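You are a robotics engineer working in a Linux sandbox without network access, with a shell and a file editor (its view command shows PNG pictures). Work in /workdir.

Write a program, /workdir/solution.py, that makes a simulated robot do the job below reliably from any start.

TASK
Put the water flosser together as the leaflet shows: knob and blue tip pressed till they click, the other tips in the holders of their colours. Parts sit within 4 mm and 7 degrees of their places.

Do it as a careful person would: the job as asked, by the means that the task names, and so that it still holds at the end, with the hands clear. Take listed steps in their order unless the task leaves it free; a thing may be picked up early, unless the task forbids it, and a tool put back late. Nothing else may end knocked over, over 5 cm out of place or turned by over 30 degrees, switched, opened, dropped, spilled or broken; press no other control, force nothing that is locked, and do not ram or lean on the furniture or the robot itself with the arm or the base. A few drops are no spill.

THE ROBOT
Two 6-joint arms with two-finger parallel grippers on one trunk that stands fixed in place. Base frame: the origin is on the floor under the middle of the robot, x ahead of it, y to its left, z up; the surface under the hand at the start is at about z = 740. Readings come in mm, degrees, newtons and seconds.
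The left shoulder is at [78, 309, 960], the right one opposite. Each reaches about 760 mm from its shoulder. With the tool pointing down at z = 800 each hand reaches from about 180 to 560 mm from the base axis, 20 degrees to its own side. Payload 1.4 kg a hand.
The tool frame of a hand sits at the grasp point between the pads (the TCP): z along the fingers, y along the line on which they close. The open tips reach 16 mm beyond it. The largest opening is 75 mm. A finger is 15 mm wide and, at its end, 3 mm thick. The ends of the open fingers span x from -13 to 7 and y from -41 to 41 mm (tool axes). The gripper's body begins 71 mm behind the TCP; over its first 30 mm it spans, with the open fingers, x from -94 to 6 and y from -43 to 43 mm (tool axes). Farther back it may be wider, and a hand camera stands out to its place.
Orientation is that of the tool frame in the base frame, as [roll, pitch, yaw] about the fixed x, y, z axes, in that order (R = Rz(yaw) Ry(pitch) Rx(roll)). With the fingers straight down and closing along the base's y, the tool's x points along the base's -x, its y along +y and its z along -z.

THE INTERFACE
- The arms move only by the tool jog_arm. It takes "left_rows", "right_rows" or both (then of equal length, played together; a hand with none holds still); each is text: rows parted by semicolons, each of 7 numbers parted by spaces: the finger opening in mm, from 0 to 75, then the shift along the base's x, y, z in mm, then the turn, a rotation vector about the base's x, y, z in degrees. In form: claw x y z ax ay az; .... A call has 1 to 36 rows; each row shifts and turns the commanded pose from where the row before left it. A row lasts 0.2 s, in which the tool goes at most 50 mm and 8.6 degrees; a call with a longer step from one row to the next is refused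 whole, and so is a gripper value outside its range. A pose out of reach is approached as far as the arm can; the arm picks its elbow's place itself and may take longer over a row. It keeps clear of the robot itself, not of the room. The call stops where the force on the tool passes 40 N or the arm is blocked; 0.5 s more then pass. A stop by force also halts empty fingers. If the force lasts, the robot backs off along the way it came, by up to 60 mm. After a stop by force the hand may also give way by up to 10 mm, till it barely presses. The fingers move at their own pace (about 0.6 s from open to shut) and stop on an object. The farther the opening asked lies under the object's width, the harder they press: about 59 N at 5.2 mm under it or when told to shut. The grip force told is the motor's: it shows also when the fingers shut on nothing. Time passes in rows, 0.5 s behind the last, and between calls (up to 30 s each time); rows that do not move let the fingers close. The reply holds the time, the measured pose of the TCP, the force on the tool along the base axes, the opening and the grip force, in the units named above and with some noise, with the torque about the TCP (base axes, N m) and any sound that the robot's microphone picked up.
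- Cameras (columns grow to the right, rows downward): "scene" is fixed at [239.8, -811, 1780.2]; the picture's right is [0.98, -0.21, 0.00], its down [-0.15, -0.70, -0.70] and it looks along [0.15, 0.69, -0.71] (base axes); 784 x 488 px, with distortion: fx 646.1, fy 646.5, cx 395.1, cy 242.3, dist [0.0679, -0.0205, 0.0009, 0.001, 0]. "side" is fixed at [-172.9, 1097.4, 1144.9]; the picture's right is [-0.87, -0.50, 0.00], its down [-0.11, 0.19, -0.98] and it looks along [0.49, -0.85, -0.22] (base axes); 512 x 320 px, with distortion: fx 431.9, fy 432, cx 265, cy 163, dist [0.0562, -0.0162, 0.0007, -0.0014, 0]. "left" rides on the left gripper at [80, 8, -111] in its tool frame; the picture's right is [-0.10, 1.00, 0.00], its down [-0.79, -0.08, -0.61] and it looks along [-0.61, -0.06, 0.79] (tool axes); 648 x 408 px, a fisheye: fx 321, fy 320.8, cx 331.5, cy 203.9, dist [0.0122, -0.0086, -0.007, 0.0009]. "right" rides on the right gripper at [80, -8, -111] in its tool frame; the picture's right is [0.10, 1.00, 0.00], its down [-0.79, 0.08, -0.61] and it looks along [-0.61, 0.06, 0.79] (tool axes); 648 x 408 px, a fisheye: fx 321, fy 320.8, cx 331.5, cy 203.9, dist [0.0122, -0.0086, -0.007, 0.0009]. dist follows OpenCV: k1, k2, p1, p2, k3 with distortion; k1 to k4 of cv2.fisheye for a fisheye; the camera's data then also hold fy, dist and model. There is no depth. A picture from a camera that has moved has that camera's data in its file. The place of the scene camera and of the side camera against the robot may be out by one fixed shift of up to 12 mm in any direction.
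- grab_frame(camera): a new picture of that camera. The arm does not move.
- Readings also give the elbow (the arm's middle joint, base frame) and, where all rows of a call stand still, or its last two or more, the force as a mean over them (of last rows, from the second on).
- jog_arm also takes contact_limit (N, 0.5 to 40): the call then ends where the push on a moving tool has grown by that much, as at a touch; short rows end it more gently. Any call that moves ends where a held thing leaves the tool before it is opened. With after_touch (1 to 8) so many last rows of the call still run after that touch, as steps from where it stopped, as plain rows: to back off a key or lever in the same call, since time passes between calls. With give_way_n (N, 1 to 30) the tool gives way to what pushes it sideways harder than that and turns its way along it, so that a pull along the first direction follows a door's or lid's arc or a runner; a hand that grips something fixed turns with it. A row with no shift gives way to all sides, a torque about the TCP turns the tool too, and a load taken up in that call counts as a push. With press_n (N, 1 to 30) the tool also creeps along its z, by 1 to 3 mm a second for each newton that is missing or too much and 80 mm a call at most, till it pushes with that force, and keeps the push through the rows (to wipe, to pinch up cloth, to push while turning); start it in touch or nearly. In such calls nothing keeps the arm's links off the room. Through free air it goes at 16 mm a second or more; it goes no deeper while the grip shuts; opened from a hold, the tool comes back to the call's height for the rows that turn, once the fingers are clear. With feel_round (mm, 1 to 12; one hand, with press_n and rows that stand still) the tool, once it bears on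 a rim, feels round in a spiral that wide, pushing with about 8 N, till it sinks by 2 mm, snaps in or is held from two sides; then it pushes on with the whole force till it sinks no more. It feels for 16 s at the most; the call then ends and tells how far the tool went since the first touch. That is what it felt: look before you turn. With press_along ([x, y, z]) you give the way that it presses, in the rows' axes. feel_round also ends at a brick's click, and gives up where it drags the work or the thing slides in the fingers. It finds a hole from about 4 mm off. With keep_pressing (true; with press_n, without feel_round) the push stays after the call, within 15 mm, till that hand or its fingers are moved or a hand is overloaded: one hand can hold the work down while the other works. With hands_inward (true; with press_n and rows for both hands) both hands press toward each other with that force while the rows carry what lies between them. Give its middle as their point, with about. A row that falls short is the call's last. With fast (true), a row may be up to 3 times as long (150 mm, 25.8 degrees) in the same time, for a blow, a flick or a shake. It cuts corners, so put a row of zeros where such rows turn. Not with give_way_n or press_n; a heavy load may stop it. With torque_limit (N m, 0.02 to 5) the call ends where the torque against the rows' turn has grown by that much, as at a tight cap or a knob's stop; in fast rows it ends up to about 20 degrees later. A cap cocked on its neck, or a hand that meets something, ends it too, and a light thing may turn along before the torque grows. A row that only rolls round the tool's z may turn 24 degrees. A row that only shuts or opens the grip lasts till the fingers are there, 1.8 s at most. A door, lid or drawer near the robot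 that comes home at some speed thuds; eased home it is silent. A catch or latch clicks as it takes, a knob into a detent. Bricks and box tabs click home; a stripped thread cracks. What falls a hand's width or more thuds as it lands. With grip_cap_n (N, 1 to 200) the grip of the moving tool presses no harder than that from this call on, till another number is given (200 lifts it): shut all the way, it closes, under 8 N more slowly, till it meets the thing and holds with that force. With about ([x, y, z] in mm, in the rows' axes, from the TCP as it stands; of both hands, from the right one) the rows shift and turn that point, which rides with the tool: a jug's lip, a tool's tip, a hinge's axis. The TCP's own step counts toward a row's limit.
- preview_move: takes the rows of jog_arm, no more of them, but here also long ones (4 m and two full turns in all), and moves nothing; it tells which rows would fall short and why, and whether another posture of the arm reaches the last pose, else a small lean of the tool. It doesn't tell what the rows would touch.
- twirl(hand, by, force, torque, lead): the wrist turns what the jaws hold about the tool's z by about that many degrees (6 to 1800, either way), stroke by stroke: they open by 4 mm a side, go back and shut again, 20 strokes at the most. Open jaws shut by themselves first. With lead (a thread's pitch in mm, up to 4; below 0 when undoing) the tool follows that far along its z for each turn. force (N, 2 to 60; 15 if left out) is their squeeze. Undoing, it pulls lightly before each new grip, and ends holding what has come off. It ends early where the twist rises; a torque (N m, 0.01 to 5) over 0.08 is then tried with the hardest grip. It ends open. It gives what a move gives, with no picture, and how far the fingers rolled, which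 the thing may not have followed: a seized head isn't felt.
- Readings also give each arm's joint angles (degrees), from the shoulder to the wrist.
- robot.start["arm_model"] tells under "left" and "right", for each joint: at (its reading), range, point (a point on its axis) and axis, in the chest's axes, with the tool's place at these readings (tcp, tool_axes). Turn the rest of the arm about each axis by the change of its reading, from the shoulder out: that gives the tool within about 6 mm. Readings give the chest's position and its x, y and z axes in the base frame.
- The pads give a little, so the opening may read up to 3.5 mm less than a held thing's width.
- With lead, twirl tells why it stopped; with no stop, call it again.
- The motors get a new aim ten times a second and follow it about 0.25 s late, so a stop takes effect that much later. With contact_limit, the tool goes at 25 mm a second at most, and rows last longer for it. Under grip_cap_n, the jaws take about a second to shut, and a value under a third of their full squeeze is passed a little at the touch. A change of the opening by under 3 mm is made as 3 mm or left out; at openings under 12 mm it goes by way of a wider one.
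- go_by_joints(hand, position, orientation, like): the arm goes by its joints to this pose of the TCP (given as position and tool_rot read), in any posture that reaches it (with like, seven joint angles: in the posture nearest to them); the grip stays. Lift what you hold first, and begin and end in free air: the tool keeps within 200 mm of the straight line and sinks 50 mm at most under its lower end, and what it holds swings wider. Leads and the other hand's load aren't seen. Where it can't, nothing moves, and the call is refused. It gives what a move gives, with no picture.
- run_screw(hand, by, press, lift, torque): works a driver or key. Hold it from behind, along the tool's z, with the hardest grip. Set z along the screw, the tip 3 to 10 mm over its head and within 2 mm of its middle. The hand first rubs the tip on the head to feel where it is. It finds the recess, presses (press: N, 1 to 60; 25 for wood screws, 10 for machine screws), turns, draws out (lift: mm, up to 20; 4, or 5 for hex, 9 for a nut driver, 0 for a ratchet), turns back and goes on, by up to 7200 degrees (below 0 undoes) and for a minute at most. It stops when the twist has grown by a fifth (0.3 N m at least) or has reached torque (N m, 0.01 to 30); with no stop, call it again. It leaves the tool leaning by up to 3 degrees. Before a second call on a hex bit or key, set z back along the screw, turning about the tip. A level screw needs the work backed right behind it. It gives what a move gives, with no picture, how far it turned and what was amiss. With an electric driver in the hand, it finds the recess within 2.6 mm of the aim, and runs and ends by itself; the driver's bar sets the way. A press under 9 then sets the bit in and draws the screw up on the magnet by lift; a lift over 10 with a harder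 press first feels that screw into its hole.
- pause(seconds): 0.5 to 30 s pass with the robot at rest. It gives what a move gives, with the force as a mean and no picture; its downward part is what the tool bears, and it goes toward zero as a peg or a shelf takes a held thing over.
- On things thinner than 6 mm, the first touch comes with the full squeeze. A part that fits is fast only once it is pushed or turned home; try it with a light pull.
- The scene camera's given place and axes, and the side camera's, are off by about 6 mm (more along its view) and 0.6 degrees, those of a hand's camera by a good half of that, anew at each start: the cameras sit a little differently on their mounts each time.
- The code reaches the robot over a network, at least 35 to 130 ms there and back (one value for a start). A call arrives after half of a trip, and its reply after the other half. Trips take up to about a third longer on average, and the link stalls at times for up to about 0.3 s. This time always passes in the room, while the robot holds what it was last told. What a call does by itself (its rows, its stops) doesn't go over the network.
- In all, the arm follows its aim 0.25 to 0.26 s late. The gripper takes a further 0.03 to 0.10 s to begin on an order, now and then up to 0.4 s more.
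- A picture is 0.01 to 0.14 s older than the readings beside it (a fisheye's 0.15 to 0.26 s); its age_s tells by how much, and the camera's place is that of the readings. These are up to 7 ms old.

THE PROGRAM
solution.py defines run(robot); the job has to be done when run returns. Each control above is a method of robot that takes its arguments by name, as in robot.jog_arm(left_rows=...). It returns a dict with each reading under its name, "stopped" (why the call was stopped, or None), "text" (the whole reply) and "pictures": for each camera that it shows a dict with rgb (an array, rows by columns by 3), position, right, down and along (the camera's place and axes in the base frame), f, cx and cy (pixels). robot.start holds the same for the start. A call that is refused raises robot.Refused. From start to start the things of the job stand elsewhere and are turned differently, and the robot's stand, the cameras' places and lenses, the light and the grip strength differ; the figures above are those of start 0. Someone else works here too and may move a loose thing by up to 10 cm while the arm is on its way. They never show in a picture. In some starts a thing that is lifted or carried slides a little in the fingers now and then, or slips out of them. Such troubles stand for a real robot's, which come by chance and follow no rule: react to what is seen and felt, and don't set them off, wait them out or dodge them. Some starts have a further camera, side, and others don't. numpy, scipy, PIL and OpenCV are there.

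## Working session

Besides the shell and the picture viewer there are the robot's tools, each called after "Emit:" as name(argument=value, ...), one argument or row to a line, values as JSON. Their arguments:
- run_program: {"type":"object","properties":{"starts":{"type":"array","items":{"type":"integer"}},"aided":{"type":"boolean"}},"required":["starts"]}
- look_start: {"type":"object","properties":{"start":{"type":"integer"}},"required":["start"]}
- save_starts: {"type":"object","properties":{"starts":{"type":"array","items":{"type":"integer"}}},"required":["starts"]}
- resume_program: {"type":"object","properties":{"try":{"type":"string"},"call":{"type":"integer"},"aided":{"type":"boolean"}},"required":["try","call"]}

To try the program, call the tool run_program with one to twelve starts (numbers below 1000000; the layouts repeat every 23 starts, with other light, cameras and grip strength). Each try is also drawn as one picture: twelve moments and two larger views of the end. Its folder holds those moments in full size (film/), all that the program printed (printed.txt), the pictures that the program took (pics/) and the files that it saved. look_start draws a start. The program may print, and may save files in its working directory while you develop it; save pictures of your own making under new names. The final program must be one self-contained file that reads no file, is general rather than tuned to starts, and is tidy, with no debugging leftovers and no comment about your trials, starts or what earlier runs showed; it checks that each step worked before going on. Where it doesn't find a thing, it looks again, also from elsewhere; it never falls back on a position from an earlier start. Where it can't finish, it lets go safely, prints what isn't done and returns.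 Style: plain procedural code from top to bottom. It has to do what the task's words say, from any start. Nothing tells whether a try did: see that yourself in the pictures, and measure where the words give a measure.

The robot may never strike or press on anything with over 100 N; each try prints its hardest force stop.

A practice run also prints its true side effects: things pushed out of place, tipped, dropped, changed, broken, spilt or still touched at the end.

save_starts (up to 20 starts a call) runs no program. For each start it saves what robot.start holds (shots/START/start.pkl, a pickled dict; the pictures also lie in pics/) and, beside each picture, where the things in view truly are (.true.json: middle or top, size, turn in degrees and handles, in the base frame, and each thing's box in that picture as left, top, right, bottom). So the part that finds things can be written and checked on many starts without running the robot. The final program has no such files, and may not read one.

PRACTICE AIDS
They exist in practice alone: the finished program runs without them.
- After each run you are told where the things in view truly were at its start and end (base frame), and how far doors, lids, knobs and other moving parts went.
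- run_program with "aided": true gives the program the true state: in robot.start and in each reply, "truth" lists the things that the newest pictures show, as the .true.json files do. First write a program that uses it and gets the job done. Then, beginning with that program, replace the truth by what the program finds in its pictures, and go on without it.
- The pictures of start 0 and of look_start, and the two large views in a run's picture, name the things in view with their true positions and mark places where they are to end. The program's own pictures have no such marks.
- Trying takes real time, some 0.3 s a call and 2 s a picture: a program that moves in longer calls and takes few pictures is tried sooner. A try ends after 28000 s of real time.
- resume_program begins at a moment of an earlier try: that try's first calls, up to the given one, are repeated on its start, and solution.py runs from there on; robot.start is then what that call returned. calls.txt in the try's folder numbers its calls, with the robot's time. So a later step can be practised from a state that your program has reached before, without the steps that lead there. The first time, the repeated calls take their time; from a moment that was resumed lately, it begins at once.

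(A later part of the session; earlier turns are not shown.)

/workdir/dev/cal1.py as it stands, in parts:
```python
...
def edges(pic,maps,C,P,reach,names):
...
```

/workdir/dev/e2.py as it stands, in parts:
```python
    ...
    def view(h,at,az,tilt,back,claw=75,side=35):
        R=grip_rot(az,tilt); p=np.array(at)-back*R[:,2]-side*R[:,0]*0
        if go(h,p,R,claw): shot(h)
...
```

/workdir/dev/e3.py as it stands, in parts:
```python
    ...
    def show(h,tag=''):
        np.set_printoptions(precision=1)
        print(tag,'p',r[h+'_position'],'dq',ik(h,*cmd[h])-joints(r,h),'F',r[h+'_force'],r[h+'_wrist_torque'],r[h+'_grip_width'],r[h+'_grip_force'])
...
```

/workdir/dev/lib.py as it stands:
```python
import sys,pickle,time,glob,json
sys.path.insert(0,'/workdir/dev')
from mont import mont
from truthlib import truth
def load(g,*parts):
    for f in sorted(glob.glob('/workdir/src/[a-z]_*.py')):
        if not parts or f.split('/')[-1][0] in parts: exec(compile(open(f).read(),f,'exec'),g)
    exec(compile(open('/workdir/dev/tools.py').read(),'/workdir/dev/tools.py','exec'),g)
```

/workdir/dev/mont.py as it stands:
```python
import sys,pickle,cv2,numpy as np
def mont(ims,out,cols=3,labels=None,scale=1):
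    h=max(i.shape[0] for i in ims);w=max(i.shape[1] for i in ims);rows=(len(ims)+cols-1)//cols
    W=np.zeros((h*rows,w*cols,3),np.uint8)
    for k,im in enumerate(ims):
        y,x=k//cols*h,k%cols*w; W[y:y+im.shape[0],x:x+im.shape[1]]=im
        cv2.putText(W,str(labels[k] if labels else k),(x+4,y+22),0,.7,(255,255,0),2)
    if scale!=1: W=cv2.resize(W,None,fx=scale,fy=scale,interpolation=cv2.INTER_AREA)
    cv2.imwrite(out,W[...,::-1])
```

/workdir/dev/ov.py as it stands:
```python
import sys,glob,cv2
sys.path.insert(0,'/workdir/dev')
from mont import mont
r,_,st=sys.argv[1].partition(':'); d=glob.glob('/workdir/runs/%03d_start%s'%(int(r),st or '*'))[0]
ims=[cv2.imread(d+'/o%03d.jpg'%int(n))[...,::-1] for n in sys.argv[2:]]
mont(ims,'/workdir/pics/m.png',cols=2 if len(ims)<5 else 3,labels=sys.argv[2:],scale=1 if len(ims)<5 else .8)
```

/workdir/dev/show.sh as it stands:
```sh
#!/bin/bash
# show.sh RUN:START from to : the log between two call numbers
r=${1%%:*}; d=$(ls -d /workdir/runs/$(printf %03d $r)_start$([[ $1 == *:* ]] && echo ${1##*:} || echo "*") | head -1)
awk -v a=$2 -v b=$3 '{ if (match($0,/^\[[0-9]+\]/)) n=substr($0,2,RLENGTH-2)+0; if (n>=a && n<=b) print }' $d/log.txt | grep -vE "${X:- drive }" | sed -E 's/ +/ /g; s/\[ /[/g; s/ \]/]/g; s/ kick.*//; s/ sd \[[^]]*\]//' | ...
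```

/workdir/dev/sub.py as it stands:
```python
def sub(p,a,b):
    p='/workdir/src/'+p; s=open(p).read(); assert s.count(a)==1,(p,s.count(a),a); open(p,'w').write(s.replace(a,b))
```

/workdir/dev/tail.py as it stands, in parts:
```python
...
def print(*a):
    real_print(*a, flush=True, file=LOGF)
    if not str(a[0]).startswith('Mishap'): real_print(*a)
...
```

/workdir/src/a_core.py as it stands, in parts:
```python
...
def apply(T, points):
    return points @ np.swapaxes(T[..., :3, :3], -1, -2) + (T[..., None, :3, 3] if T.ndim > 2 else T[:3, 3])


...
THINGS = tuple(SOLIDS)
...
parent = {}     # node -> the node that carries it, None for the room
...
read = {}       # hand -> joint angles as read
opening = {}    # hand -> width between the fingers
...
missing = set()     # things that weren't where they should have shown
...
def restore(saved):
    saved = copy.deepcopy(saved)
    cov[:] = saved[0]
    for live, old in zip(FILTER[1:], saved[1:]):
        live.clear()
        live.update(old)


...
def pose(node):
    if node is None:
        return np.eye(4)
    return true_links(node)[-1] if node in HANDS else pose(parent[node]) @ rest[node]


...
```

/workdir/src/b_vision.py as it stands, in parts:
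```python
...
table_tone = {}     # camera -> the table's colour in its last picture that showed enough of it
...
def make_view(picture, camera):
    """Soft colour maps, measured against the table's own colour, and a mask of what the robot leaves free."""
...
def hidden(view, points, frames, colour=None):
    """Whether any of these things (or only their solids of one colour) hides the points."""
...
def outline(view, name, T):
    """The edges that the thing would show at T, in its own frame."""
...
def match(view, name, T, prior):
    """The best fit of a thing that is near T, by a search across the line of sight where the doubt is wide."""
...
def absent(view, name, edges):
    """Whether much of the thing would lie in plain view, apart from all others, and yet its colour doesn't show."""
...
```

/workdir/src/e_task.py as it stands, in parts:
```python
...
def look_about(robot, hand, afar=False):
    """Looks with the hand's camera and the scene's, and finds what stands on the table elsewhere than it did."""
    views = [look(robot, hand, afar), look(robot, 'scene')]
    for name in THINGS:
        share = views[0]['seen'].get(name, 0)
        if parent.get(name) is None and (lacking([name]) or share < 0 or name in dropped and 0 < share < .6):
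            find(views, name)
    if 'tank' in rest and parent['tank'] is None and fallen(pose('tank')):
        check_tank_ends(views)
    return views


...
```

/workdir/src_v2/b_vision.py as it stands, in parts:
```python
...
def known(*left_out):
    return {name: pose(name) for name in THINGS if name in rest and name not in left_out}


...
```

```bash
cd /workdir && SEEN=1 W=200 dev/show.sh 36:187 360 450 | grep -v fingers | head -120; python dev/ov.py 36:187 36 376 379 380 383 384
```

```text
[363] !! jog_arm stopped in row 3 (left hand): the force on the tool passed its limit at 40 N (the readings are from after the stop); the commanded pose is now the measured one ['heard: snap']
[363] press calls 6 at [6.4 -4.1 1.1] F [-1.2, 0.6, 0.3] [-0.07, -0.08, 0.01]
[365] claw (19.9,) 19.9 0.0
[367] look left bas:0.5 lea:0.7 tan:0.5 wan:0.9 lid:0.9 kno:1.0 blu:0.9 | at [0.5 -0.1 0.1] lean 0.1
[368] look scene bas:0.8 blo:1.0 lea:0.9 tan:0.4 wan:0.7 lid:1.0 kno:1.0 blu:0.9 gre:-1.0 yel:-0.1 pin:1.0 | at [0.6 -0.5 -0.4] lean 0.1
[368] search green False (array([436.1, 224. , 746.6]), 1) 
[368] == STEP blue True
[369] bearings [-0.1 -0.2 -0.3 0.2 -0.1 0.]
[371] look left bas:0.8 lea:0.7 tan:0.6 wan:0.8 lid:0.9 kno:1.0 blu:1.0 | at [0.1 -0.4 0.1] lean 0.1
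[372] look scene bas:0.8 blo:1.0 lea:0.9 tan:0.4 wan:0.7 lid:1.0 kno:1.0 blu:0.9 gre:-1.0 pin:1.0 | at [0.3 -1. -0.2] lean 0.1
[372] search green False (array([436.1, 224. , 746.6]), 1) 
[372] search green False (array([436.1, 224. , 746.6]), 1) 
[375] look right bas:0.9 blo:0.7 lea:0.8 tan:0.5 wan:0.9 lid:0.9 kno:1.0 blu:0.9 gre:0.7 pin:0.8 | at [0. -0.6 0.] lean 0.2
[376] look scene blo:1.0 lea:0.9 gre:-0.1 yel:-0.1 pin:0.9 | at [0. -0.6 0.] lean 0.2
[376] survey 
[376] == STEP green False
[376] == TAKE green L42/20: 3.5 
[379] look left bas:0.8 blo:1.0 lea:0.5 tan:0.7 wan:0.8 lid:1.0 kno:1.0 blu:0.9 gre:0.9 yel:0.9 pin:0.9 | in tool [33.5 0.1 193.6] axis [-19.4 0. -53.9]
[380] look scene bas:0.8 blo:1.0 lea:0.9 tan:0.4 wan:0.7 lid:1.0 kno:1.0 blu:0.9 gre:-1.0 yel:0.6 pin:1.0
[380] search green False (array([436.1, 224. , 746.5]), 1) 
Mishap: the green was not where it had been
[383] look right bas:0.9 blo:0.8 lea:0.8 tan:0.6 wan:0.9 lid:1.0 kno:0.9 blu:0.9 gre:0.9 pin:0.8 | in tool [-181.3 212.2 359.] axis [-23.8 -0.6 -52.1]
[384] look scene blo:1.0 lea:0.9 gre:-1.0 yel:0.6 pin:0.9
[384] search green False (array([436.2, 224. , 746.5]), 1) 
[384] search green False (array([436.2, 224. , 746.5]), 1) 
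[387] look left bas:0.6 blo:0.9 lea:0.5 tan:0.4 wan:0.8 gre:0.9 yel:0.9 pin:0.9 | in tool [63.1 -156.9 223.8] axis [-19.2 -0.5 -54.]
[388] look scene bas:0.8 blo:1.0 lea:0.9 tan:0.4 wan:0.7 lid:1.0 kno:1.0 blu:0.9 gre:-1.0 yel:-0.1 pin:1.0
[388] search green False (array([436.2, 224. , 746.5]), 1) 
[388] search green False (array([436.2, 224. , 746.5]), 1) 
[391] look right bas:0.4 lea:0.7 tan:0.5 lid:0.5 kno:1.0 | in tool [147.2 599.3 200.6] axis [-19.9 0.5 -53.7]
[392] look scene bas:0.8 blo:0.9 lea:0.9 tan:0.4 wan:0.7 lid:1.0 kno:1.0 blu:0.9 gre:-1.0 yel:0.6 pin:0.9
[392] search green False (array([436.2, 224. , 746.5]), 1) 
[392] search green False (array([436.2, 224. , 746.5]), 1) 
[395] look right bas:0.8 blo:0.8 lea:0.6 tan:0.4 wan:0.4 lid:0.6 kno:1.0 gre:0.9 yel:0.6 pin:0.9 | in tool [-432.8 85.7 245.1] axis [0.8 -1.2 -57.3]
[396] look scene blo:0.8 lea:0.9 gre:-1.0 yel:-0.1
[396] search green False (array([436.3, 224. , 746.5]), 1) 
[396] search green False (array([436.3, 224. , 746.5]), 1) 
[399] look left bas:0.3 blo:0.9 lea:0.6 wan:0.9 blu:0.9 gre:0.9 yel:0.9 pin:0.8 | in tool [-31.1 -82.2 248.9] axis [-5.5 -1.4 -57.]
[400] look scene bas:0.8 blo:1.0 lea:0.9 tan:0.4 wan:0.7 lid:1.0 kno:1.0 blu:0.9 gre:-1.0 yel:-0.1 pin:1.0
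[400] search green False (array([436.3, 224.1, 746.5]), 1) 
[400] search green False (array([436.3, 224.1, 746.5]), 1) 
[403] look right bas:0.3 lea:0.6 tan:0.6 lid:1.0 kno:0.7 | in tool [350.1 307.8 223.7] axis [-4.4 1.7 -57.1]
[404] look scene bas:0.1 blo:0.9 lea:0.9 wan:0.8 blu:0.9 gre:-1.0 yel:0.6 pin:0.9
[404] search green False (array([436.3, 224.1, 746.5]), 1) 
[404] search green False (array([436.3, 224.1, 746.5]), 1) 
[407] look left bas:0.7 lea:0.4 tan:0.5 wan:0.7 lid:1.0 kno:1.0 blu:0.9 | in tool [144.1 7.3 238.] axis [-20.6 0.2 -53.5]
[408] look scene bas:0.8 blo:1.0 lea:0.9 tan:0.4 wan:0.7 lid:1.0 kno:1.0 blu:0.9 gre:-1.0 yel:-0.1 pin:1.0
[408] search green False (array([436.3, 224.1, 746.5]), 1) 
[408] search green False (array([436.3, 224.1, 746.5]), 1) 
[411] look right bas:0.8 blo:0.9 lea:0.3 tan:0.4 wan:0.9 lid:1.0 kno:1.0 blu:1.0 gre:0.9 yel:0.7 pin:0.9 | in tool [-10.4 411.7 293.1] axis [-19.1 -0.2 -54.]
[412] look scene bas:0.2 blo:1.0 lea:0.9 wan:0.6 blu:0.9 gre:-0.1 yel:-0.1 pin:1.0
[412] survey 
[412] == STEP green False
[412] == TAKE green L42/50: 4.7 
[415] look left bas:0.9 blo:0.5 lea:0.7 tan:0.7 wan:0.7 lid:0.6 kno:1.0 blu:0.9 gre:0.8 yel:0.9 pin:0.8 | in tool [85.9 0.3 161.8] axis [-43.6 -0.3 -37.1]
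[416] look scene bas:0.8 blo:1.0 lea:0.9 tan:0.4 wan:0.7 lid:1.0 kno:1.0 blu:0.9 gre:-1.0 yel:-0.1 pin:1.0
[416] search green False (array([436.3, 224. , 746.5]), 1) 
Mishap: the green was not where it had been
[418] look left bas:0.6 blo:1.0 lea:0.6 tan:0.2 wan:0.8 gre:0.9 yel:0.9 pin:0.9 | in tool [74.9 -156.7 223.9] axis [-20.6 -0.2 -53.5]
[419] look scene bas:0.8 blo:1.0 lea:0.9 tan:0.4 wan:0.7 lid:1.0 kno:1.0 blu:0.9 gre:-1.0 yel:-0.1 pin:1.0
[419] search green False (array([436.3, 224. , 746.5]), 1) 
[419] search green False (array([436.3, 224. , 746.5]), 1) 
[422] look right bas:0.4 lea:0.7 tan:0.6 lid:0.5 kno:1.0 | in tool [147. 600.9 197.9] axis [-20. 0.1 -53.7]
[423] look scene bas:0.8 blo:1.0 lea:0.9 tan:0.4 wan:0.7 lid:1.0 kno:1.0 blu:0.9 gre:-1.0 yel:-0.1 pin:0.9
[423] search green False (array([436.3, 224. , 746.5]), 1) 
[423] search green False (array([436.3, 224. , 746.5]), 1) 
[426] look right bas:0.8 blo:0.9 lea:0.6 tan:0.4 wan:0.3 lid:0.6 kno:1.0 gre:0.8 yel:0.6 pin:1.0 | in tool [-434.2 84.2 243.6] axis [0.9 -0.8 -57.3]
[427] look scene blo:0.8 lea:0.9 gre:-1.0 yel:-0.1
[427] search green False (array([436.3, 224. , 746.5]), 1) 
[427] search green False (array([436.3, 224. , 746.5]), 1) 
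[430] look left bas:0.3 blo:0.9 lea:0.6 wan:0.9 blu:0.8 gre:0.9 yel:0.9 pin:0.9 | in tool [-33.4 -88.4 248.2] axis [-5.3 -0.9 -57.]
[431] look scene bas:0.8 blo:1.0 lea:0.9 tan:0.4 wan:0.7 lid:1.0 kno:1.0 blu:0.9 gre:-1.0 yel:-0.1 pin:1.0
[431] search green False (array([436.3, 224. , 746.5]), 1) 
[431] search green False (array([436.3, 224. , 746.5]), 1) 
[434] look right bas:0.3 lea:0.6 tan:0.5 lid:1.0 kno:0.6 | in tool [352.4 306.4 222.6] axis [-4.9 1.9 -57.1]
[435] look scene bas:0.1 blo:0.9 lea:0.9 wan:0.7 blu:0.9 gre:-1.0 yel:-0.1 pin:0.9
[435] search green False (array([436.3, 224. , 746.5]), 1) 
[435] search green False (array([436.3, 224. , 746.5]), 1) 
[438] look left bas:0.7 lea:0.4 tan:0.5 wan:0.7 lid:1.0 kno:1.0 blu:0.9 | in tool [139.8 7.7 238.5] axis [-20.2 0. -53.6]
[439] look scene bas:0.8 blo:1.0 lea:0.9 tan:0.4 wan:0.7 lid:1.0 kno:1.0 blu:0.9 gre:-1.0 yel:-0.1 pin:1.0
[439] search green False (array([436.3, 224. , 746.5]), 1) 
[439] search green False (array([436.3, 224. , 746.5]), 1) 
[442] look right bas:0.8 blo:0.9 lea:0.3 tan:0.4 wan:0.9 lid:1.0 kno:1.0 blu:1.0 gre:0.9 yel:-0.1 pin:0.9 | in tool [-7.2 413. 295.4] axis [-19.7 -0.4 -53.8]
[443] look scene bas:0.2 blo:0.9 lea:0.9 wan:0.6 blu:0.9 gre:-0.1 yel:-0.1 pin:1.0
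[443] search yellow True (array([474.6, 308.6, 746.2]), 1) 
[443] survey 
[443] == STEP green False
[443] == TAKE green L18/50: 5.1 
[446] look left bas:0.7 blo:0.7 lea:0.6 tan:0.3 wan:0.7 lid:0.7 kno:1.0 blu:0.3 gre:0.9 yel:0.8 pin:0.9 | in tool [66.8 -0.9 146.6] axis [-43.4 -0.1 -37.4]
[447] look scene bas:0.8 blo:1.0 lea:0.9 tan:0.4 wan:0.7 lid:1.0 kno:1.0 blu:0.9 gre:-1.0 yel:0.6 pin:0.9
[447] search green False (array([436.7, 225.3, 746.5]), 1) 
Mishap: the green was not where it had been
[450] look right bas:0.4 lea:0.7 tan:0.5 lid:0.6 kno:1.0 | in tool [144.5 600.7 202.] axis [-20.1 0.3 -53.7]
```

View /workdir/pics/m.png

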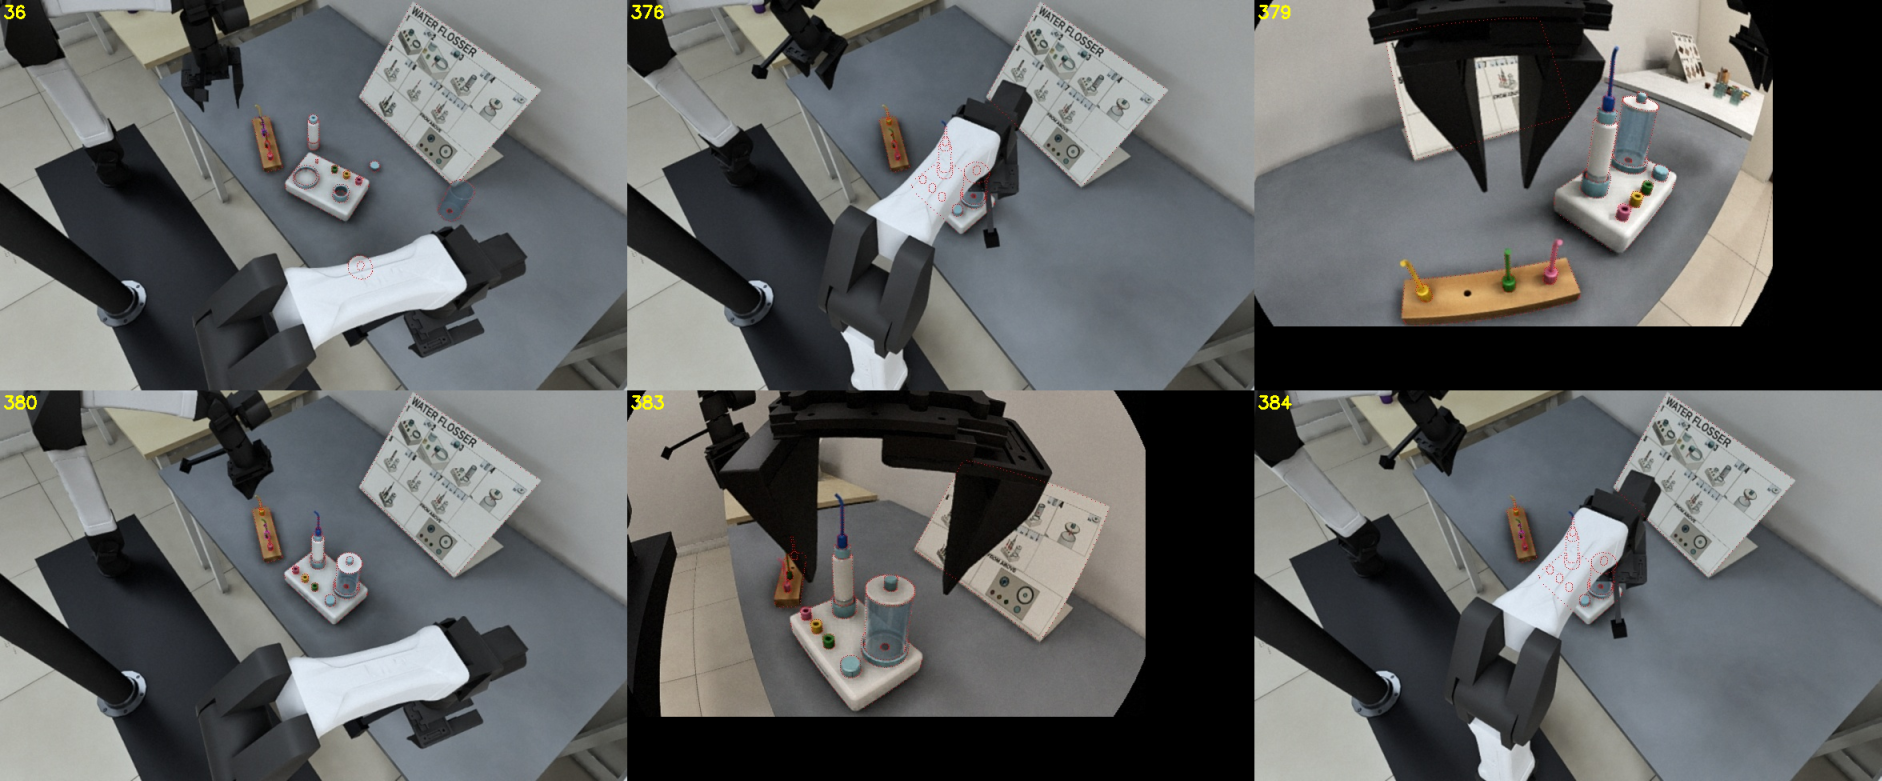

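```bash
cd /workdir && sed -n 268,303p src/b_vision.py; ls runs/036_start187/pics | head -5; ls runs/036_start187/pics | wc -l; ls dev; cat dev/tail.py | head -140
```

```text
    sight = middle - apply(inv(T), pose(view['node'])[:3, 3])
    pixel = length(sight) / view['picture']['f']
    plane = np.linalg.svd(sight[None])[2][1:]
    A = plane @ adjoint(shift(*-middle))[:3]
    spread = A @ prior @ A.T
    doubt = np.sqrt(np.linalg.eigvalsh(spread)[1]) / pixel
    if doubt < 1.3:
        return dict(fit(view, name, T, prior, np.zeros(6), (4, 3, 2)), doubt=doubt)
    span = min(3.5 * doubt, 60)
    steps = np.mgrid[-1:1:41j, -1:1:41j].reshape(2, -1).T * span * pixel
    scores = contrast(view, outline(view, name, T), T, steps @ plane @ T[:3, :3].T, max(1.5, span / 16) * pixel)
    best = steps[np.argmax(scores - .01 * (steps @ np.linalg.inv(spread) * steps).sum(1))]
    reaches = (10, 7, 5, 3, 2) if name in FURNISHINGS else (5, 4, 3, 2)
    return dict(fit(view, name, T, prior, prior @ A.T @ np.linalg.solve(spread, best), reaches), doubt=doubt)


def upset(name):
    """How far the thing may have moved unseen, and along and about which axes."""
    T = pose(name)
    if parent[name] in HANDS:
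        tool = pose(parent[name])
        return [1.5, .3, 3.5, 1, 4, 2], shift(*tool[:3, 3]) @ turn('z', np.arctan2(-tool[0, 1], tool[1, 1]) / RAD)
    if parent[name] is None:
        return [8, 8, .3, .3, .3, 6], shift(*T[:3, 3])
    return [1, 1, 1.5, 2, 2, .1], shift(*T[:3, 3])


def absent(view, name, edges):
    """Whether much of the thing would lie in plain view, apart from all others, and yet its colour doesn't show."""
    points = apply(pose(name), edges['points'] - 1.5 * edges['across'])
    axes, plain = pose(view['node'])[:3, :2].T, np.ones(len(points), bool)
    for aside in 4 * np.vstack([np.zeros(3), axes, -axes]):
        plain &= sample(view['free'], pixels_of(view, points + aside)) > .5
        plain &= ~hidden(view, points + aside, known(name))
    telling = plain & (edges['colour'] >= COLOURS.index('wood'))
    tinted = telling & (shade(view, edges['colour'], pixels_of(view, points)) > .4)
000_left.json
000_left.png
000_right.json
000_right.png
000_scene.json
542
Cs.pkl
Cs2.pkl
brief.sh
build.sh
cal1.py
cal2.py
cal3.py
det.py
det2.py
e1.py
e2.py
e3.py
e4.py
e_firm.py
exp.sh
fr2.py
fr3.py
geo.py
hv.py
kin0.py
leaf.pkl
lib.py
map.py
mk_held.py
mk_views.py
mont.py
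odd.sh
ov.py
replay.py
sab.sh
sb.sh
shove.sh
show.sh
starts.pkl
sub.py
t_app.py
t_bas.py
t_block.py
t_col.py
t_cost.py
t_costs.py
t_det.py
t_drag.py
t_find.py
t_first.py
t_fr.py
t_held.py
t_held2.py
t_k.py
t_knob.py
t_leaf.py
t_lie.py
t_lie2.py
t_maps.py
t_off.py
t_plan.py
t_reach.py
t_shape.py
t_start.py
t_stuck.py
t_study.py
t_tmp.py
t_tmp2.py
t_trk.py
t_van.py
tail.py
tools.py
top.py
truthlib.py
vis0.py
x1.py
x10.py
x11.py
x12.py
x2.py
x3.py
x4.py
x5.py
x6.py
x7.py
x8.py
x9.py


# ======== development instrumentation (not part of the final program)
import pickle, time, traceback
np.set_printoptions(precision=1, suppress=True, linewidth=220)
DEV = dict(n=0, log=[], truth={}, last=None, fresh=set(), pic=0)
import builtins; LOGF = open('log.txt', 'w'); real_print = builtins.print
def say(*a): real_print('[%d]' % DEV['n'], *a, flush=True, file=LOGF)
def print(*a):
    real_print(*a, flush=True, file=LOGF)
    if not str(a[0]).startswith('Mishap'): real_print(*a)
class Recorder:
    def __init__(s, robot):
        s.robot, s.Refused, s.start = robot, robot.Refused, robot.start
        DEV['log'].append(('start', {}, robot.start)); s.keep(robot.start)
    def keep(s, r):
        if r.get('truth'):
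            P = true_poses(r['truth']); DEV['truth'].update(P); DEV['fresh'] = set(P); DEV['raw'] = {KEY.get(t['name']): t for t in r['truth']}
        if 'left_position' in r: DEV['last'] = r
    def __getattr__(s, name):
        def call(**k):
            r = getattr(s.robot, name)(**k); DEV['n'] += 1
            DEV['log'].append((name, k, r)); s.keep(r)
            extra = [l for l in r['text'].split('\n') if not l.startswith(('left_', 'right_', 'time_s', 'chest', 'stops so', 'stopped')) and 'joints allow' not in l] if name != 'grab_frame' else []
            if r.get('stopped') or extra: say('  !!', name, r.get('stopped'), extra)
            return r
        return call
def spy(name, before=None, after=None):
    f = globals()[name]
    def g(*a, **k):
        x = before(*a, **k) if before else None
        r = f(*a, **k)
        if after: after(r, x, *a, **k)
        return r
    globals()[name] = g
def sd(node, other):
    H = adjoint(inv(shift(*pose(node)[:3, 3]))) @ (sensitivity(node) - sensitivity(other))
    return np.sqrt(np.diag(H @ cov @ H.T))
def after_look(view, x, robot, camera, *a):
    name = DEV.get('part'); s = 'look %s ' % camera + ' '.join('%s:%.1f' % (n[:3], v) for n, v in view['seen'].items() if v)
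    if name and name in rest:
        c = PLACES[name][0] if name in PLACES else 'base'
        if parent[name] in HANDS or parent[name] == c:
            ref = place_of(name) if name in PLACES else pose('base'); R = inv(ref) @ pose(name)
            s += ' | at %s lean %.1f sd %s' % (pose(name)[:3, 3] - ref[:3, 3], lean_of(R), sd(name, c)[:3])
            if name in DEV['fresh'] and c in DEV['fresh'] and name in PLACES:
                t = DEV['raw'][name]; s += ' TRUE %s tilt %s' % (DEV['truth'][name][:3, 3] - (DEV['truth'][c] @ PLACES[name][1])[:3, 3], t['tilt'])
        if camera in HANDS and parent[name] in (None, camera):
            T = inv(pose(camera)) @ pose(name); s += ' | in tool %s axis %s' % (T[:3, 3], T[:3, 2] * 57.3)
    say(s)
    DEV.setdefault('states', []).append((DEV['n'], camera, copy.deepcopy((FILTER, read, opening, table_tone, aim, claw, droop, rub, kick, grasp, astray, clicked, counts, tried, front))))
    cv2.imwrite('o%03d.jpg' % DEV['n'], overlay(view)[..., ::-1])
def after_drive(r, x, robot, hand, corners, pace, *a, **k):
    F = np.array(DEV['last'][hand + '_force'])
    with np.printoptions(precision=2):
        say('   drive', hand[0], 'n%d' % len(corners), 'go', (true_links(hand, corners[-1])[-1] - x)[:3, 3].round(1), 'res', (pose(hand) - true_links(hand, corners[-1])[-1])[:3, 3].round(1), 'dq', read[hand] - corners[-1], 'F', F)
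spy('look', after=after_look)
spy('drive', lambda robot, hand, *a, **k: pose(hand), after_drive)
def after_press(r, x, robot, name, *a):
    hand = parent[name]; say('   press calls', DEV['n'] - x, 'at', pose(name)[:3, 3] - place_of(name)[:3, 3], 'F', DEV['last'][hand + '_force'], DEV['last'][hand + '_wrist_torque'])
spy('press', lambda *a: DEV['n'], after_press)
spy('insert', lambda robot, name, m: say('   insert, gap %.1f' % (pose(name)[2, 3] - m[2])))
spy('home_in', lambda robot, hand, p, *a: (DEV['n'], apply(inv(pose(hand)), p)), lambda r, x, robot, hand, p, g, *a: say('   home', g - p, 'calls', DEV['n'] - x[0], 'res', apply(pose(hand), x[1]) - g, 'kick', kick[hand].ravel(), 'rub', rub[hand], 'dr', droop[hand]))
spy('set_claw', after=lambda r, x, robot, hand, *a: say('   claw', a, opening[hand], DEV['last'][hand + '_grip_force']))
spy('approach', lambda robot, name, plan: (DEV.update(part=name), say('== TAKE', name, describe(plan), (spot_of(pose('base')), spot_of(plan['path'][-1])) if 'path' in plan else '')))
spy('drag_base', after=lambda *a: say('dragged', spot_of(pose('base')), errs(DEV['truth'])))
spy('step', after=lambda r, x, robot, name: say('== STEP', name, in_place(name)))
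spy('study_knob', after=lambda *a: say('== STUDY', apply(pose('knob'), middle_of('knob')), 'axis', pose('knob')[:3, 2] * 57.3, [DEV.get('raw', {}).get('knob', {}).get(k) for k in ('centre', 'tilt', 'yaw')]))
spy('lay_aside', lambda robot, name: say('== LAY ASIDE', name))
spy('set_down', lambda robot, name: say('== SET DOWN', name))
spy('look_round', after=lambda *a: say('== ROUND', undone(), ' '.join('%s%s' % (n[:3], (inv(place_of(n)) @ pose(n))[:3, 3]) for n in ORDER if n in rest and parent[n])))
spy('take_bearings', lambda robot, h: read[h], lambda r, x, robot, h: say('bearings', read[h] - x))
spy('put', lambda robot, name, *a: say('== PUT', name, *[x for x in a if isinstance(x, str)]))
spy('search', lambda views, name, *a: pose(name) if name in rest else None, lambda r, x, views, name, *a: say('search', name, r, (pose(name)[:3, 3], round(lean_of(pose(name)))) if name in rest else None, 'MOVED %.0f' % length((x - pose(name))[:3, 3]) if x is not None and length((x - pose(name))[:3, 3]) > 8 else ''))
spy('survey', after=lambda *a: say('survey', errs(DEV['truth'])))
spy('check_fingers', lambda v: rest[v['node']], lambda r, x, v: say('fingers', v['hand'], twist_of(inv(x) @ rest[v['node']])))
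spy('doubt_arm', lambda h: say('doubt arm', h) if DEV['n'] else 0)
spy('measure_moved', lambda v, name, f: pose(name), lambda r, x, v, name, f: say('   SLIP' if parent[name] in HANDS else '   nudged', name, v['hand'], (pose(name) @ nudge(r['twist']) - x)[:3, 3], 'agree', f['agree'], r['agree']) if r is not f else 0)
EVENTS = []
real_run = run
def run(robot):
    t = time.time()
    try: real_run(Recorder(robot))
    except Exception: traceback.print_exc(); print(traceback.format_exc())
    say('END real %.0f s' % (time.time() - t))
    pickle.dump((DEV['log'], DEV.get('states'), EVENTS), open('log.pkl', 'wb'))
```

```bash
cd /workdir && cat > dev/t_veto.py <<'E'
import glob,re,collections
C=collections.defaultdict(collections.Counter); A=collections.defaultdict(collections.Counter)
for f in sorted(glob.glob('runs/03[0-36]_*/log.txt')):
    prev=None
    for l in open(f):
        m=re.match(r'\[(\d+)\] look (\w+) ([^|]*)',l)
        if not m: continue
        d={k:float(v) for k,v in re.findall(r'(\w+):(-?[\d.]+)',m.group(3))}
        for k,v in d.items():
            if v==-1: A[(k,'scene' if m.group(2)=='scene' else 'hand')][f.split('/')[1][-3:]]+=1
        if m.group(2)=='scene' and prev and int(m.group(1))==prev[0]+1:
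            for k,v in d.items():
                if v==-1 and prev[1].get(k,0)>.3: C[(k,'scene vetoes hand')][f.split('/')[1][-3:]]+=1
                if v>.3 and prev[1].get(k,0)==-1: C[(k,'hand vetoes scene')][f.split('/')[1][-3:]]+=1
        prev=(int(m.group(1)),d)
for k,v in C.items(): print(k,dict(v))
print()
for k,v in sorted(A.items()): print(k,dict(v))
E
python dev/t_veto.py
python - <<'E'
import cv2,numpy as np,glob
fs=sorted(glob.glob('/workdir/runs/036_start187/pics/*scene.png'))
a=cv2.imread(fs[0])[115:235,290:380]; b=cv2.imread(fs[-1])[115:235,290:380]
cv2.imwrite('/workdir/pics/z.png',cv2.resize(np.hstack([a,b]),None,fx=6,fy=6,interpolation=cv2.INTER_NEAREST))
E
```

```text
('blu', 'scene vetoes hand') {'t10': 10, '171': 1, '187': 20}
('yel', 'hand vetoes scene') {'rt3': 10, 't17': 1, '170': 1}
('lid', 'hand vetoes scene') {'rt4': 1, '163': 1, '165': 2}
('kno', 'hand vetoes scene') {'t15': 1}
('tan', 'hand vetoes scene') {'166': 1}
('yel', 'scene vetoes hand') {'169': 1, '187': 1}
('blu', 'hand vetoes scene') {'183': 1}
('gre', 'scene vetoes hand') {'187': 30}

('bas', 'hand') {'t10': 2, 't14': 2, '164': 2, '175': 2, '178': 2, '180': 1, '181': 1}
('bas', 'scene') {'t10': 1, 't14': 1, 't17': 1, '178': 1, '180': 1}
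('blu', 'hand') {'rt3': 9, '170': 1, '183': 1}
('blu', 'scene') {'t10': 21, '171': 3, '187': 32}
('gre', 'scene') {'187': 51}
('kno', 'hand') {'rt4': 7, 'rt8': 2, 'rt9': 2, 't13': 3, 't15': 1, '165': 2, '168': 1, '181': 2}
('kno', 'scene') {'t11': 1, 'rt4': 1, 'rt8': 2, 'rt9': 1, 't13': 1, 't16': 1, '165': 1, '168': 1, '181': 1}
('lid', 'hand') {'rt4': 1, 't15': 8, '163': 1, '165': 2}
('tan', 'hand') {'166': 1, '167': 1, '180': 2}
('tan', 'scene') {'167': 1}
('wan', 'hand') {'159': 1, '173': 1}
('yel', 'hand') {'rt3': 11, 't12': 2, 't13': 3, 't17': 1, '154': 2, '164': 1, '170': 2, '177': 1, '183': 2}
('yel', 'scene') {'158': 1, '164': 1, '169': 4, '187': 7}
```

View /workdir/pics/z.png

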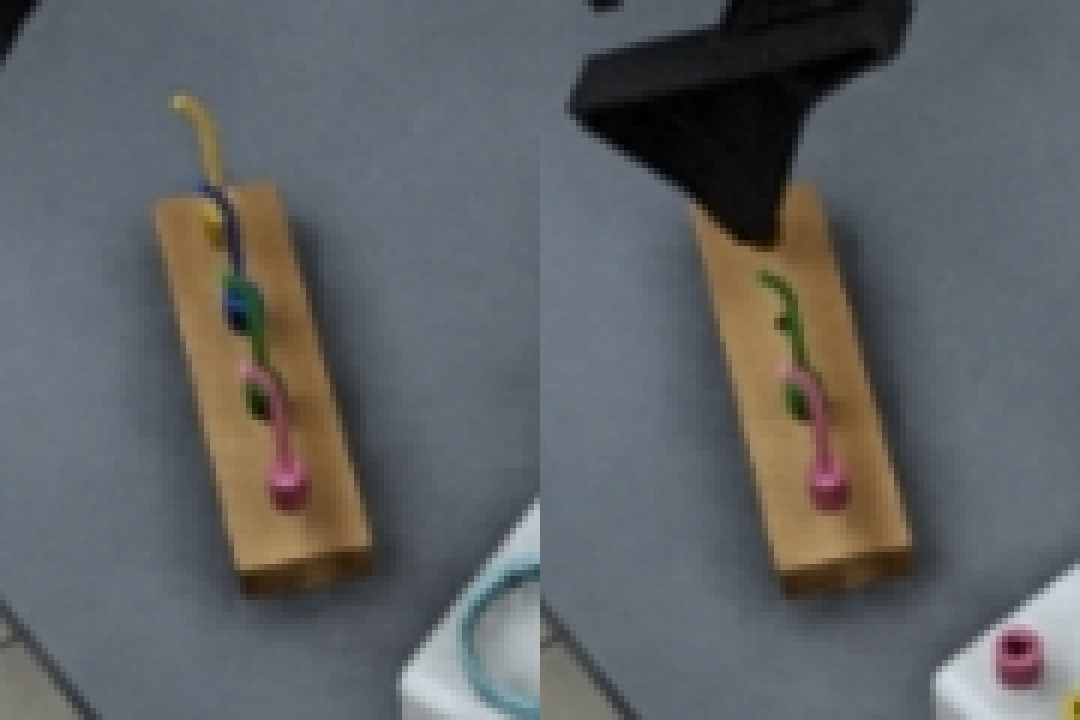

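```bash
cd /workdir && grep -l "blu:-1.0" runs/03*_start10/log.txt; grep -l "yel:-1.0" runs/03*_start3/log.txt; for f in $(grep -l "blu:-1.0" runs/03*_start10/log.txt); do grep -E "look|search blue|Mishap|==" $f | grep -B1 -A2 "blu:-1.0" | cut -c1-130 | head -24; done; echo; for f in $(grep -l "yel:-1.0" runs/03*_start3/log.txt); do grep -E "look|search yel|search blue|Mishap|==" $f | grep -A2 "yel:-1.0" | cut -c1-130 | head -40; done; cat dev/replay.py | head -50
```

```text
runs/030_start10/log.txt
runs/030_start3/log.txt
runs/034_start3/log.txt
[10] look right bas:0.7 blo:0.9 lea:0.2 tan:0.7 wan:0.6 lid:0.9 kno:1.0 blu:1.0 gre:0.9 yel:0.7 pin:1.0 | in tool [ 30.4   4.2 150
[11] look scene bas:0.9 blo:0.6 lea:0.8 tan:0.9 wan:0.7 lid:1.0 kno:1.0 blu:-1.0 yel:-0.1
[11] search blue False (array([475. , 244.5, 746.2]), 1) 
[13] look right bas:0.4 blo:0.8 lea:0.1 tan:0.9 wan:0.5 lid:0.8 kno:1.0 blu:0.9 gre:0.9 yel:0.9 pin:1.0 | in tool [ 1.1  1.2 91.5]
--
[30] look left bas:0.8 blo:1.0 lea:0.3 tan:0.9 wan:0.7 blu:0.9 gre:0.9 yel:0.9 pin:0.8 | in tool [-238.4 -238.4  226.3] axis [  0.
[31] look scene bas:0.9 blo:1.0 lea:0.9 lid:1.0 kno:0.9 blu:-1.0 gre:0.6 yel:-0.1 pin:0.9
[31] search blue False (array([474.7, 243.7, 746.4]), 1) 
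[31] == STEP knob False
--
[33] look left bas:0.8 lea:0.5 tan:0.9 lid:0.8 kno:0.9 | in tool [ 46.  -34.3 198.4] axis [-36.   -1.3 -44.6]
[34] look scene bas:0.9 blo:1.0 lea:0.9 wan:0.7 lid:1.0 kno:0.8 blu:-1.0 gre:0.7 yel:-0.1 pin:0.9
[34] search blue False (array([474.2, 243.8, 746.4]), 1) 
[36] look left bas:0.8 lea:0.4 tan:0.9 lid:0.8 kno:1.0 | in tool [  9.  -42.8 147.3] axis [-36.5  -0.2 -44.2]
--
[47] look left bas:0.8 blo:0.3 lea:0.6 tan:1.0 lid:0.7 kno:0.8 gre:0.9 pin:0.9 | in tool [  8.5 -48.3 145.4] axis [-37.4  -0.1 -43
[48] look scene bas:0.9 blo:1.0 lea:0.9 wan:0.7 lid:1.0 kno:1.0 blu:-1.0 gre:-0.1 yel:-0.1 pin:0.9
[48] search blue False (array([473.1, 244.1, 746.4]), 0) 
[48] == STEP knob False
--
[50] look left bas:0.9 lea:0.5 tan:0.9 lid:1.0 kno:0.9 | in tool [ 64.2 -51.5 194.1] axis [-36.9  -0.1 -43.8]
[51] look scene bas:0.9 blo:0.9 lea:0.9 wan:0.7 lid:1.0 kno:1.0 blu:-1.0 gre:0.6 yel:-0.1 pin:0.9
[51] search blue False (array([473. , 244.5, 746.4]), 0) 
[53] look left bas:-1.0 lea:0.3 tan:1.0 lid:0.8 kno:1.0 gre:0.2 pin:0.8 | in tool [ 18.4 -54.  139.6] axis [-36.7  -0.2 -44. ]

[7] look right bas:0.6 blo:0.8 lea:0.2 tan:0.3 lid:1.0 kno:1.0 blu:0.6 gre:0.9 yel:-1.0 pin:0.9
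[8] look scene bas:0.8 blo:1.0 lea:1.0 tan:1.0 wan:0.5 lid:1.0 kno:1.0 blu:-0.1 gre:0.8 yel:0.9 pin:0.6
[8] search yellow False (array([477.8, 320.2, 746.5]), 0) 
--
[34] look right bas:0.3 lea:0.4 wan:0.5 kno:0.9 blu:-1.0 gre:0.5 yel:-1.0 | in tool [ 1.6  1.7 51.5] axis [-37.    0.2 -43.8]
[36] look right lea:0.2 wan:0.4 kno:0.4 | in tool [ 6.1 -0.1 21.3] axis [-37.1   0.1 -43.7]
[38] look right bas:0.2 lea:0.2 wan:0.4 | at [134.5  53.3 -45.3] lean 0.4 sd [1.  0.9 0.4] TRUE [134.6  54.1 -44. ] tilt 0 | in to
--
[53] look right bas:0.7 blo:0.8 lea:0.4 lid:1.0 blu:-0.1 gre:0.8 yel:-1.0 pin:0.9 | in tool [-519.4  228.6  232.4] axis [ -0.1   0
[54] look scene bas:0.8 blo:1.0 lea:1.0 tan:1.0 wan:0.6 lid:1.0 kno:0.9 blu:-0.1 gre:0.8 yel:0.8 pin:0.7
[54] search blue False (array([459.8, 279.9, 746.2]), 1) 
--
[88] look right bas:0.6 blo:0.9 lea:0.4 tan:0.4 lid:1.0 blu:-0.1 gre:0.9 yel:-1.0 pin:0.9 | in tool [-520.6  236.3  219. ] axis [3
[89] look scene bas:0.8 blo:1.0 lea:1.0 tan:1.0 wan:0.6 lid:1.0 kno:0.8 blu:-0.1 gre:0.7 yel:0.8 pin:0.7
[89] search blue False (array([460. , 279.6, 746.2]), 1) 
--
[123] look right bas:0.7 blo:0.8 lea:0.4 tan:0.3 lid:1.0 blu:-0.1 gre:0.9 yel:-1.0 pin:0.9 | in tool [-520.1  231.4  231.5] axis [
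[124] look scene bas:0.8 blo:1.0 lea:1.0 tan:1.0 wan:0.6 lid:1.0 kno:1.0 blu:-0.1 gre:0.7 yel:0.8 pin:0.6
[124] search blue False (array([460.3, 279.8, 746.3]), 0) 
--
[158] look right bas:0.6 blo:0.9 lea:0.4 tan:0.4 lid:1.0 blu:-0.1 gre:0.8 yel:-1.0 pin:0.9 | in tool [-517.6  234.   232. ] axis [
[159] look scene bas:0.8 blo:1.0 lea:1.0 tan:1.0 wan:0.6 lid:1.0 kno:0.9 blu:-0.1 gre:0.7 yel:0.9 pin:0.6
[159] search blue False (array([460.3, 279.8, 746.3]), 0) 
--
[228] look right bas:0.6 blo:0.9 lea:0.4 tan:0.3 lid:1.0 blu:-0.1 gre:0.9 yel:-1.0 pin:0.9 | in tool [-516.8  232.9  235.9] axis [
[229] look scene bas:0.8 blo:1.0 lea:1.0 tan:1.0 wan:0.6 lid:1.0 kno:1.0 blu:-0.1 gre:0.7 yel:0.9 pin:0.6
[229] search blue False (array([460.5, 279.4, 746.3]), 0) 
--
[263] look right bas:0.6 blo:0.8 lea:0.4 tan:0.2 lid:1.0 blu:-0.1 gre:0.8 yel:-1.0 pin:0.9 | in tool [-519.5  231.7  229.1] axis [
[264] look scene bas:0.8 blo:1.0 lea:1.0 tan:1.0 wan:0.6 lid:1.0 kno:1.0 blu:-0.1 gre:0.7 yel:0.9 pin:0.6
[264] search blue False (array([460.6, 279.5, 746.3]), 0) 
--
[298] look right bas:0.6 blo:0.8 lea:0.4 tan:0.4 lid:1.0 blu:-0.1 gre:0.9 yel:-1.0 pin:0.9 | in tool [-519.   233.9  230. ] axis [
[299] look scene bas:0.8 blo:1.0 lea:1.0 tan:1.0 wan:0.6 lid:1.0 kno:1.0 blu:-0.1 gre:0.7 yel:0.9 pin:0.6
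[299] search blue False (array([460.5, 279.5, 746.3]), 0) 
--
[306] look right bas:0.6 blo:0.9 lea:0.4 tan:0.2 lid:1.0 blu:-0.1 gre:0.9 yel:-1.0 pin:0.9 | in tool [-520.2  231.6  228.5] axis [
[307] look scene bas:0.8 blo:1.0 lea:1.0 tan:1.0 wan:0.6 lid:1.0 kno:1.0 blu:-0.1 gre:0.8 yel:0.9 pin:0.6
[307] search blue False (array([460.6, 279.5, 746.3]), 0) 
--
[7] look right bas:0.6 blo:0.8 lea:0.3 tan:0.3 lid:1.0 kno:1.0 blu:0.6 gre:0.9 yel:-1.0 pin:0.9
[8] look scene bas:0.8 blo:1.0 lea:1.0 tan:1.0 wan:0.6 lid:1.0 kno:1.0 blu:-0.1 gre:0.8 yel:0.9 pin:0.7
[8] search yellow False (array([478.4, 320. , 746.4]), 0) 
--
[88] look right bas:0.4 blo:0.9 lea:0.2 tan:0.6 lid:1.0 kno:0.7 blu:-1.0 gre:0.7 yel:-1.0 pin:0.9 | in tool [-259.9  226.5  232.1]
[89] look scene bas:0.7 blo:1.0 lea:0.9 tan:0.7 wan:-1.0 lid:1.0 kno:0.7 blu:-0.1 gre:0.7 yel:0.9 pin:0.7
[89] search blue True (array([459.9, 280.7, 746.3]), 1) MOVED 139
--
[131] look right bas:0.4 blo:0.9 lea:0.2 tan:0.6 wan:0.5 lid:1.0 kno:0.6 blu:-0.1 gre:0.9 yel:-1.0 pin:0.9 | in tool [-529.9  207.
[132] look scene bas:0.7 blo:1.0 lea:1.0 tan:0.6 wan:0.6 lid:1.0 kno:0.8 blu:-0.1 gre:0.7 yel:0.9 pin:0.7
[132] search blue True (array([459.9, 280.3, 746.3]), 1) 
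--
[134] look right bas:0.4 blo:0.9 lea:0.2 tan:0.6 wan:0.5 lid:1.0 kno:0.7 blu:-0.1 gre:0.7 yel:-1.0 pin:0.9 | in tool [-529.8  207.
[135] look scene bas:0.7 blo:1.0 lea:1.0 tan:0.7 wan:0.6 lid:1.0 kno:0.8 blu:0.6 gre:0.7 yel:0.9 pin:0.7
[135] search blue False (array([460. , 280.3, 746.3]), 1) 
--
[142] look right bas:0.4 blo:0.9 lea:0.2 tan:0.6 wan:0.5 lid:1.0 kno:0.6 blu:-0.1 gre:0.9 yel:-1.0 pin:0.9 | in tool [-533.7  211.
[143] look scene bas:0.7 blo:1.0 lea:1.0 tan:0.6 wan:0.6 lid:1.0 kno:0.8 blu:-0.1 gre:0.7 yel:0.9 pin:0.7
[143] search blue True (array([460.3, 280.4, 746.3]), 1) 
--
[150] look right blu:-0.1 bas:0.4 blo:0.9 lea:0.2 tan:0.6 wan:0.5 lid:1.0 kno:0.7 gre:0.7 yel:-1.0 pin:0.9 | in tool [-531.9  211.
[151] look scene bas:0.7 blo:1.0 lea:1.0 tan:0.6 wan:0.6 lid:1.0 kno:0.8 blu:-0.1 gre:0.7 yel:0.9 pin:0.7
[151] search blue False (array([460.2, 280.4, 746.3]), 1) 
--
[158] look right bas:0.4 blo:0.9 lea:0.2 tan:0.6 wan:0.5 lid:1.0 kno:0.6 blu:-0.1 gre:0.9 yel:-1.0 pin:0.9 | in tool [-532.6  210.
[159] look scene bas:0.7 blo:1.0 lea:1.0 tan:0.6 wan:0.6 lid:1.0 kno:0.8 blu:-0.1 gre:0.7 yel:1.0 pin:0.7
[159] search blue False (array([460.1, 280.4, 746.3]), 1) 
# replay.py RUN:START name first last : tracks again from the state at one look through the following ones
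from lib import *
load(globals())
def replay(run,name,first,last,show=True):
    r,_,st=run.partition(':'); d=glob.glob('/workdir/runs/%03d_start%s'%(int(r),st or '*'))[0]
    log,states,ev=pickle.load(open(d+'/log.pkl','rb')); S={x[0]:x for x in states}; s=S[first][2]
    restore(s[0]); read.update(s[1]); opening.update(s[2]); table_tone.update(s[3]); grasp.update(s[9]); ims=[];lab=[]
    for n in range(first+1,last+1):
        call,k,reply=log[n]
        if call!='grab_frame': note(reply); continue
        cam=k['camera']; v=make_view(reply['pictures'][cam],cam); p=S[n][2][0][1][name]
        if p!=parent[name] and p in HANDS: hand_over(name,p); loosen(name,[.3,1,.3,2,.7,2],pose(p))
        if show and cam in HANDS: ims.append(detail(v,name,300,25)); lab.append('%d before'%n)
        seen=track_all(v)
        if cam in HANDS:
            T=inv(pose(cam))@pose(name); print(n,'%.2f'%seen[name],T[:3,3].round(1),(T[:3,2]/RAD).round(1),'at',(pose(name)-place_of(name))[:3,3].round(1))
            if show: ims.append(detail(v,name,300,25)); lab.append('%d after'%n)
    if show: mont(ims,'/workdir/pics/m.png',cols=6,labels=lab)
if __name__=='__main__': replay(sys.argv[1],sys.argv[2],int(sys.argv[3]),int(sys.argv[4]))
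```

```bash
cd /workdir && cp -r src src_v7 && cd dev && python - <<'E'
from sub import sub
sub('b_vision.py', '''    """Whether much of the thing would lie in plain view, apart from all others, and yet its colour doesn't show."""
    points = apply(pose(name), edges['points'] - 1.5 * edges['across'])
    axes, plain = pose(view['node'])[:3, :2].T, np.ones(len(points), bool)
    for aside in 4 * np.vstack([np.zeros(3), axes, -axes]):
''', '''    """Whether much of the thing would lie in plain view, apart from all others, and yet its colour doesn't show.

    What is thin or clear takes on the colour of the wood behind it, which therefore tells nothing."""
    camera, points = pose(view['node']), apply(pose(name), edges['points'] - 1.5 * edges['across'])
    axes, plain = camera[:3, :2].T, ~hidden(view, 2 * points - camera[:3, 3], known(name), 'wood')
    for aside in 4 * np.vstack([np.zeros(3), axes, -axes]):
''')
sub('e_task.py', '''        share = views[0]['seen'].get(name, 0)
        if parent.get(name) is None and''', '''        share = views[0]['seen'].get(name, 0)
        if share > .6:
            missing.discard(name)       # the nearer view counts for more
        if parent.get(name) is None and''')
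E
cd .. && dev/build.sh && cat dev/lib.py | head -40
cat > dev/t_abs.py <<'E'
# every look at which a thing was judged absent: judged again by the present source
from lib import *
import re,collections,multiprocessing as mp
load(globals())
N={n[:3]:n for n in THINGS}
def one(d):
    out=collections.Counter(); want={}
    for l in open(d+'/log.txt'):
        m=re.match(r'\[(\d+)\] look (\w+) ([^|]*)',l)
        if m:
            k=[N[k] for k,v in re.findall(r'(\w+):(-?[\d.]+)',m.group(3)) if float(v)==-1]
            if k: want[int(m.group(1))]=k
    if not want: return d,out
    log,states,ev=pickle.load(open(d+'/log.pkl','rb')); S={x[0]:x for x in states}
    for n,names in want.items():
        s=S[n][2]; restore(s[0]); read.update(s[1]); opening.update(s[2]); table_tone.update(s[3]); cam=S[n][1]
        v=make_view(log[n][2]['pictures'][cam],cam)
        for name in names: out[name[:3],cam[0] if cam=='scene' else 'h','still' if absent(v,name,outline(v,name,pose(name))) else 'NO MORE']+=1
    return d,out
if __name__=='__main__':
    for d,o in mp.Pool(4).map(one,sorted(os.path.dirname(f) for f in glob.glob('/workdir/runs/03[0-356]_*/log.pkl'))):
        if o: print(d.split('/')[-1],' '.join('%s/%s %s %d;'%(*k,v) for k,v in o.items()))
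E
cd dev && time python t_abs.py
```

```text
2113 solution.py
import sys,pickle,time,glob,json
sys.path.insert(0,'/workdir/dev')
from mont import mont
from truthlib import truth
def load(g,*parts):
    for f in sorted(glob.glob('/workdir/src/[a-z]_*.py')):
        if not parts or f.split('/')[-1][0] in parts: exec(compile(open(f).read(),f,'exec'),g)
    exec(compile(open('/workdir/dev/tools.py').read(),'/workdir/dev/tools.py','exec'),g)Traceback (most recent call last):
  File "/workdir/dev/t_abs.py", line 21, in <module>
    for d,o in mp.Pool(4).map(one,sorted(os.path.dirname(f) for f in glob.glob('/workdir/runs/03[0-356]_*/log.pkl'))):
                                  ~~~~~~^^^^^^^^^^^^^^^^^^^^^^^^^^^^^^^^^^^^^^^^^^^^^^^^^^^^^^^^^^^^^^^^^^^^^^^^^^^^
  File "/workdir/dev/t_abs.py", line 21, in <genexpr>
    for d,o in mp.Pool(4).map(one,sorted(os.path.dirname(f) for f in glob.glob('/workdir/runs/03[0-356]_*/log.pkl'))):
                                         ^^
NameError: name 'os' is not defined. Did you forget to import 'os'?

real	0m0.351s
user	0m0.442s
sys	0m0.067s
```

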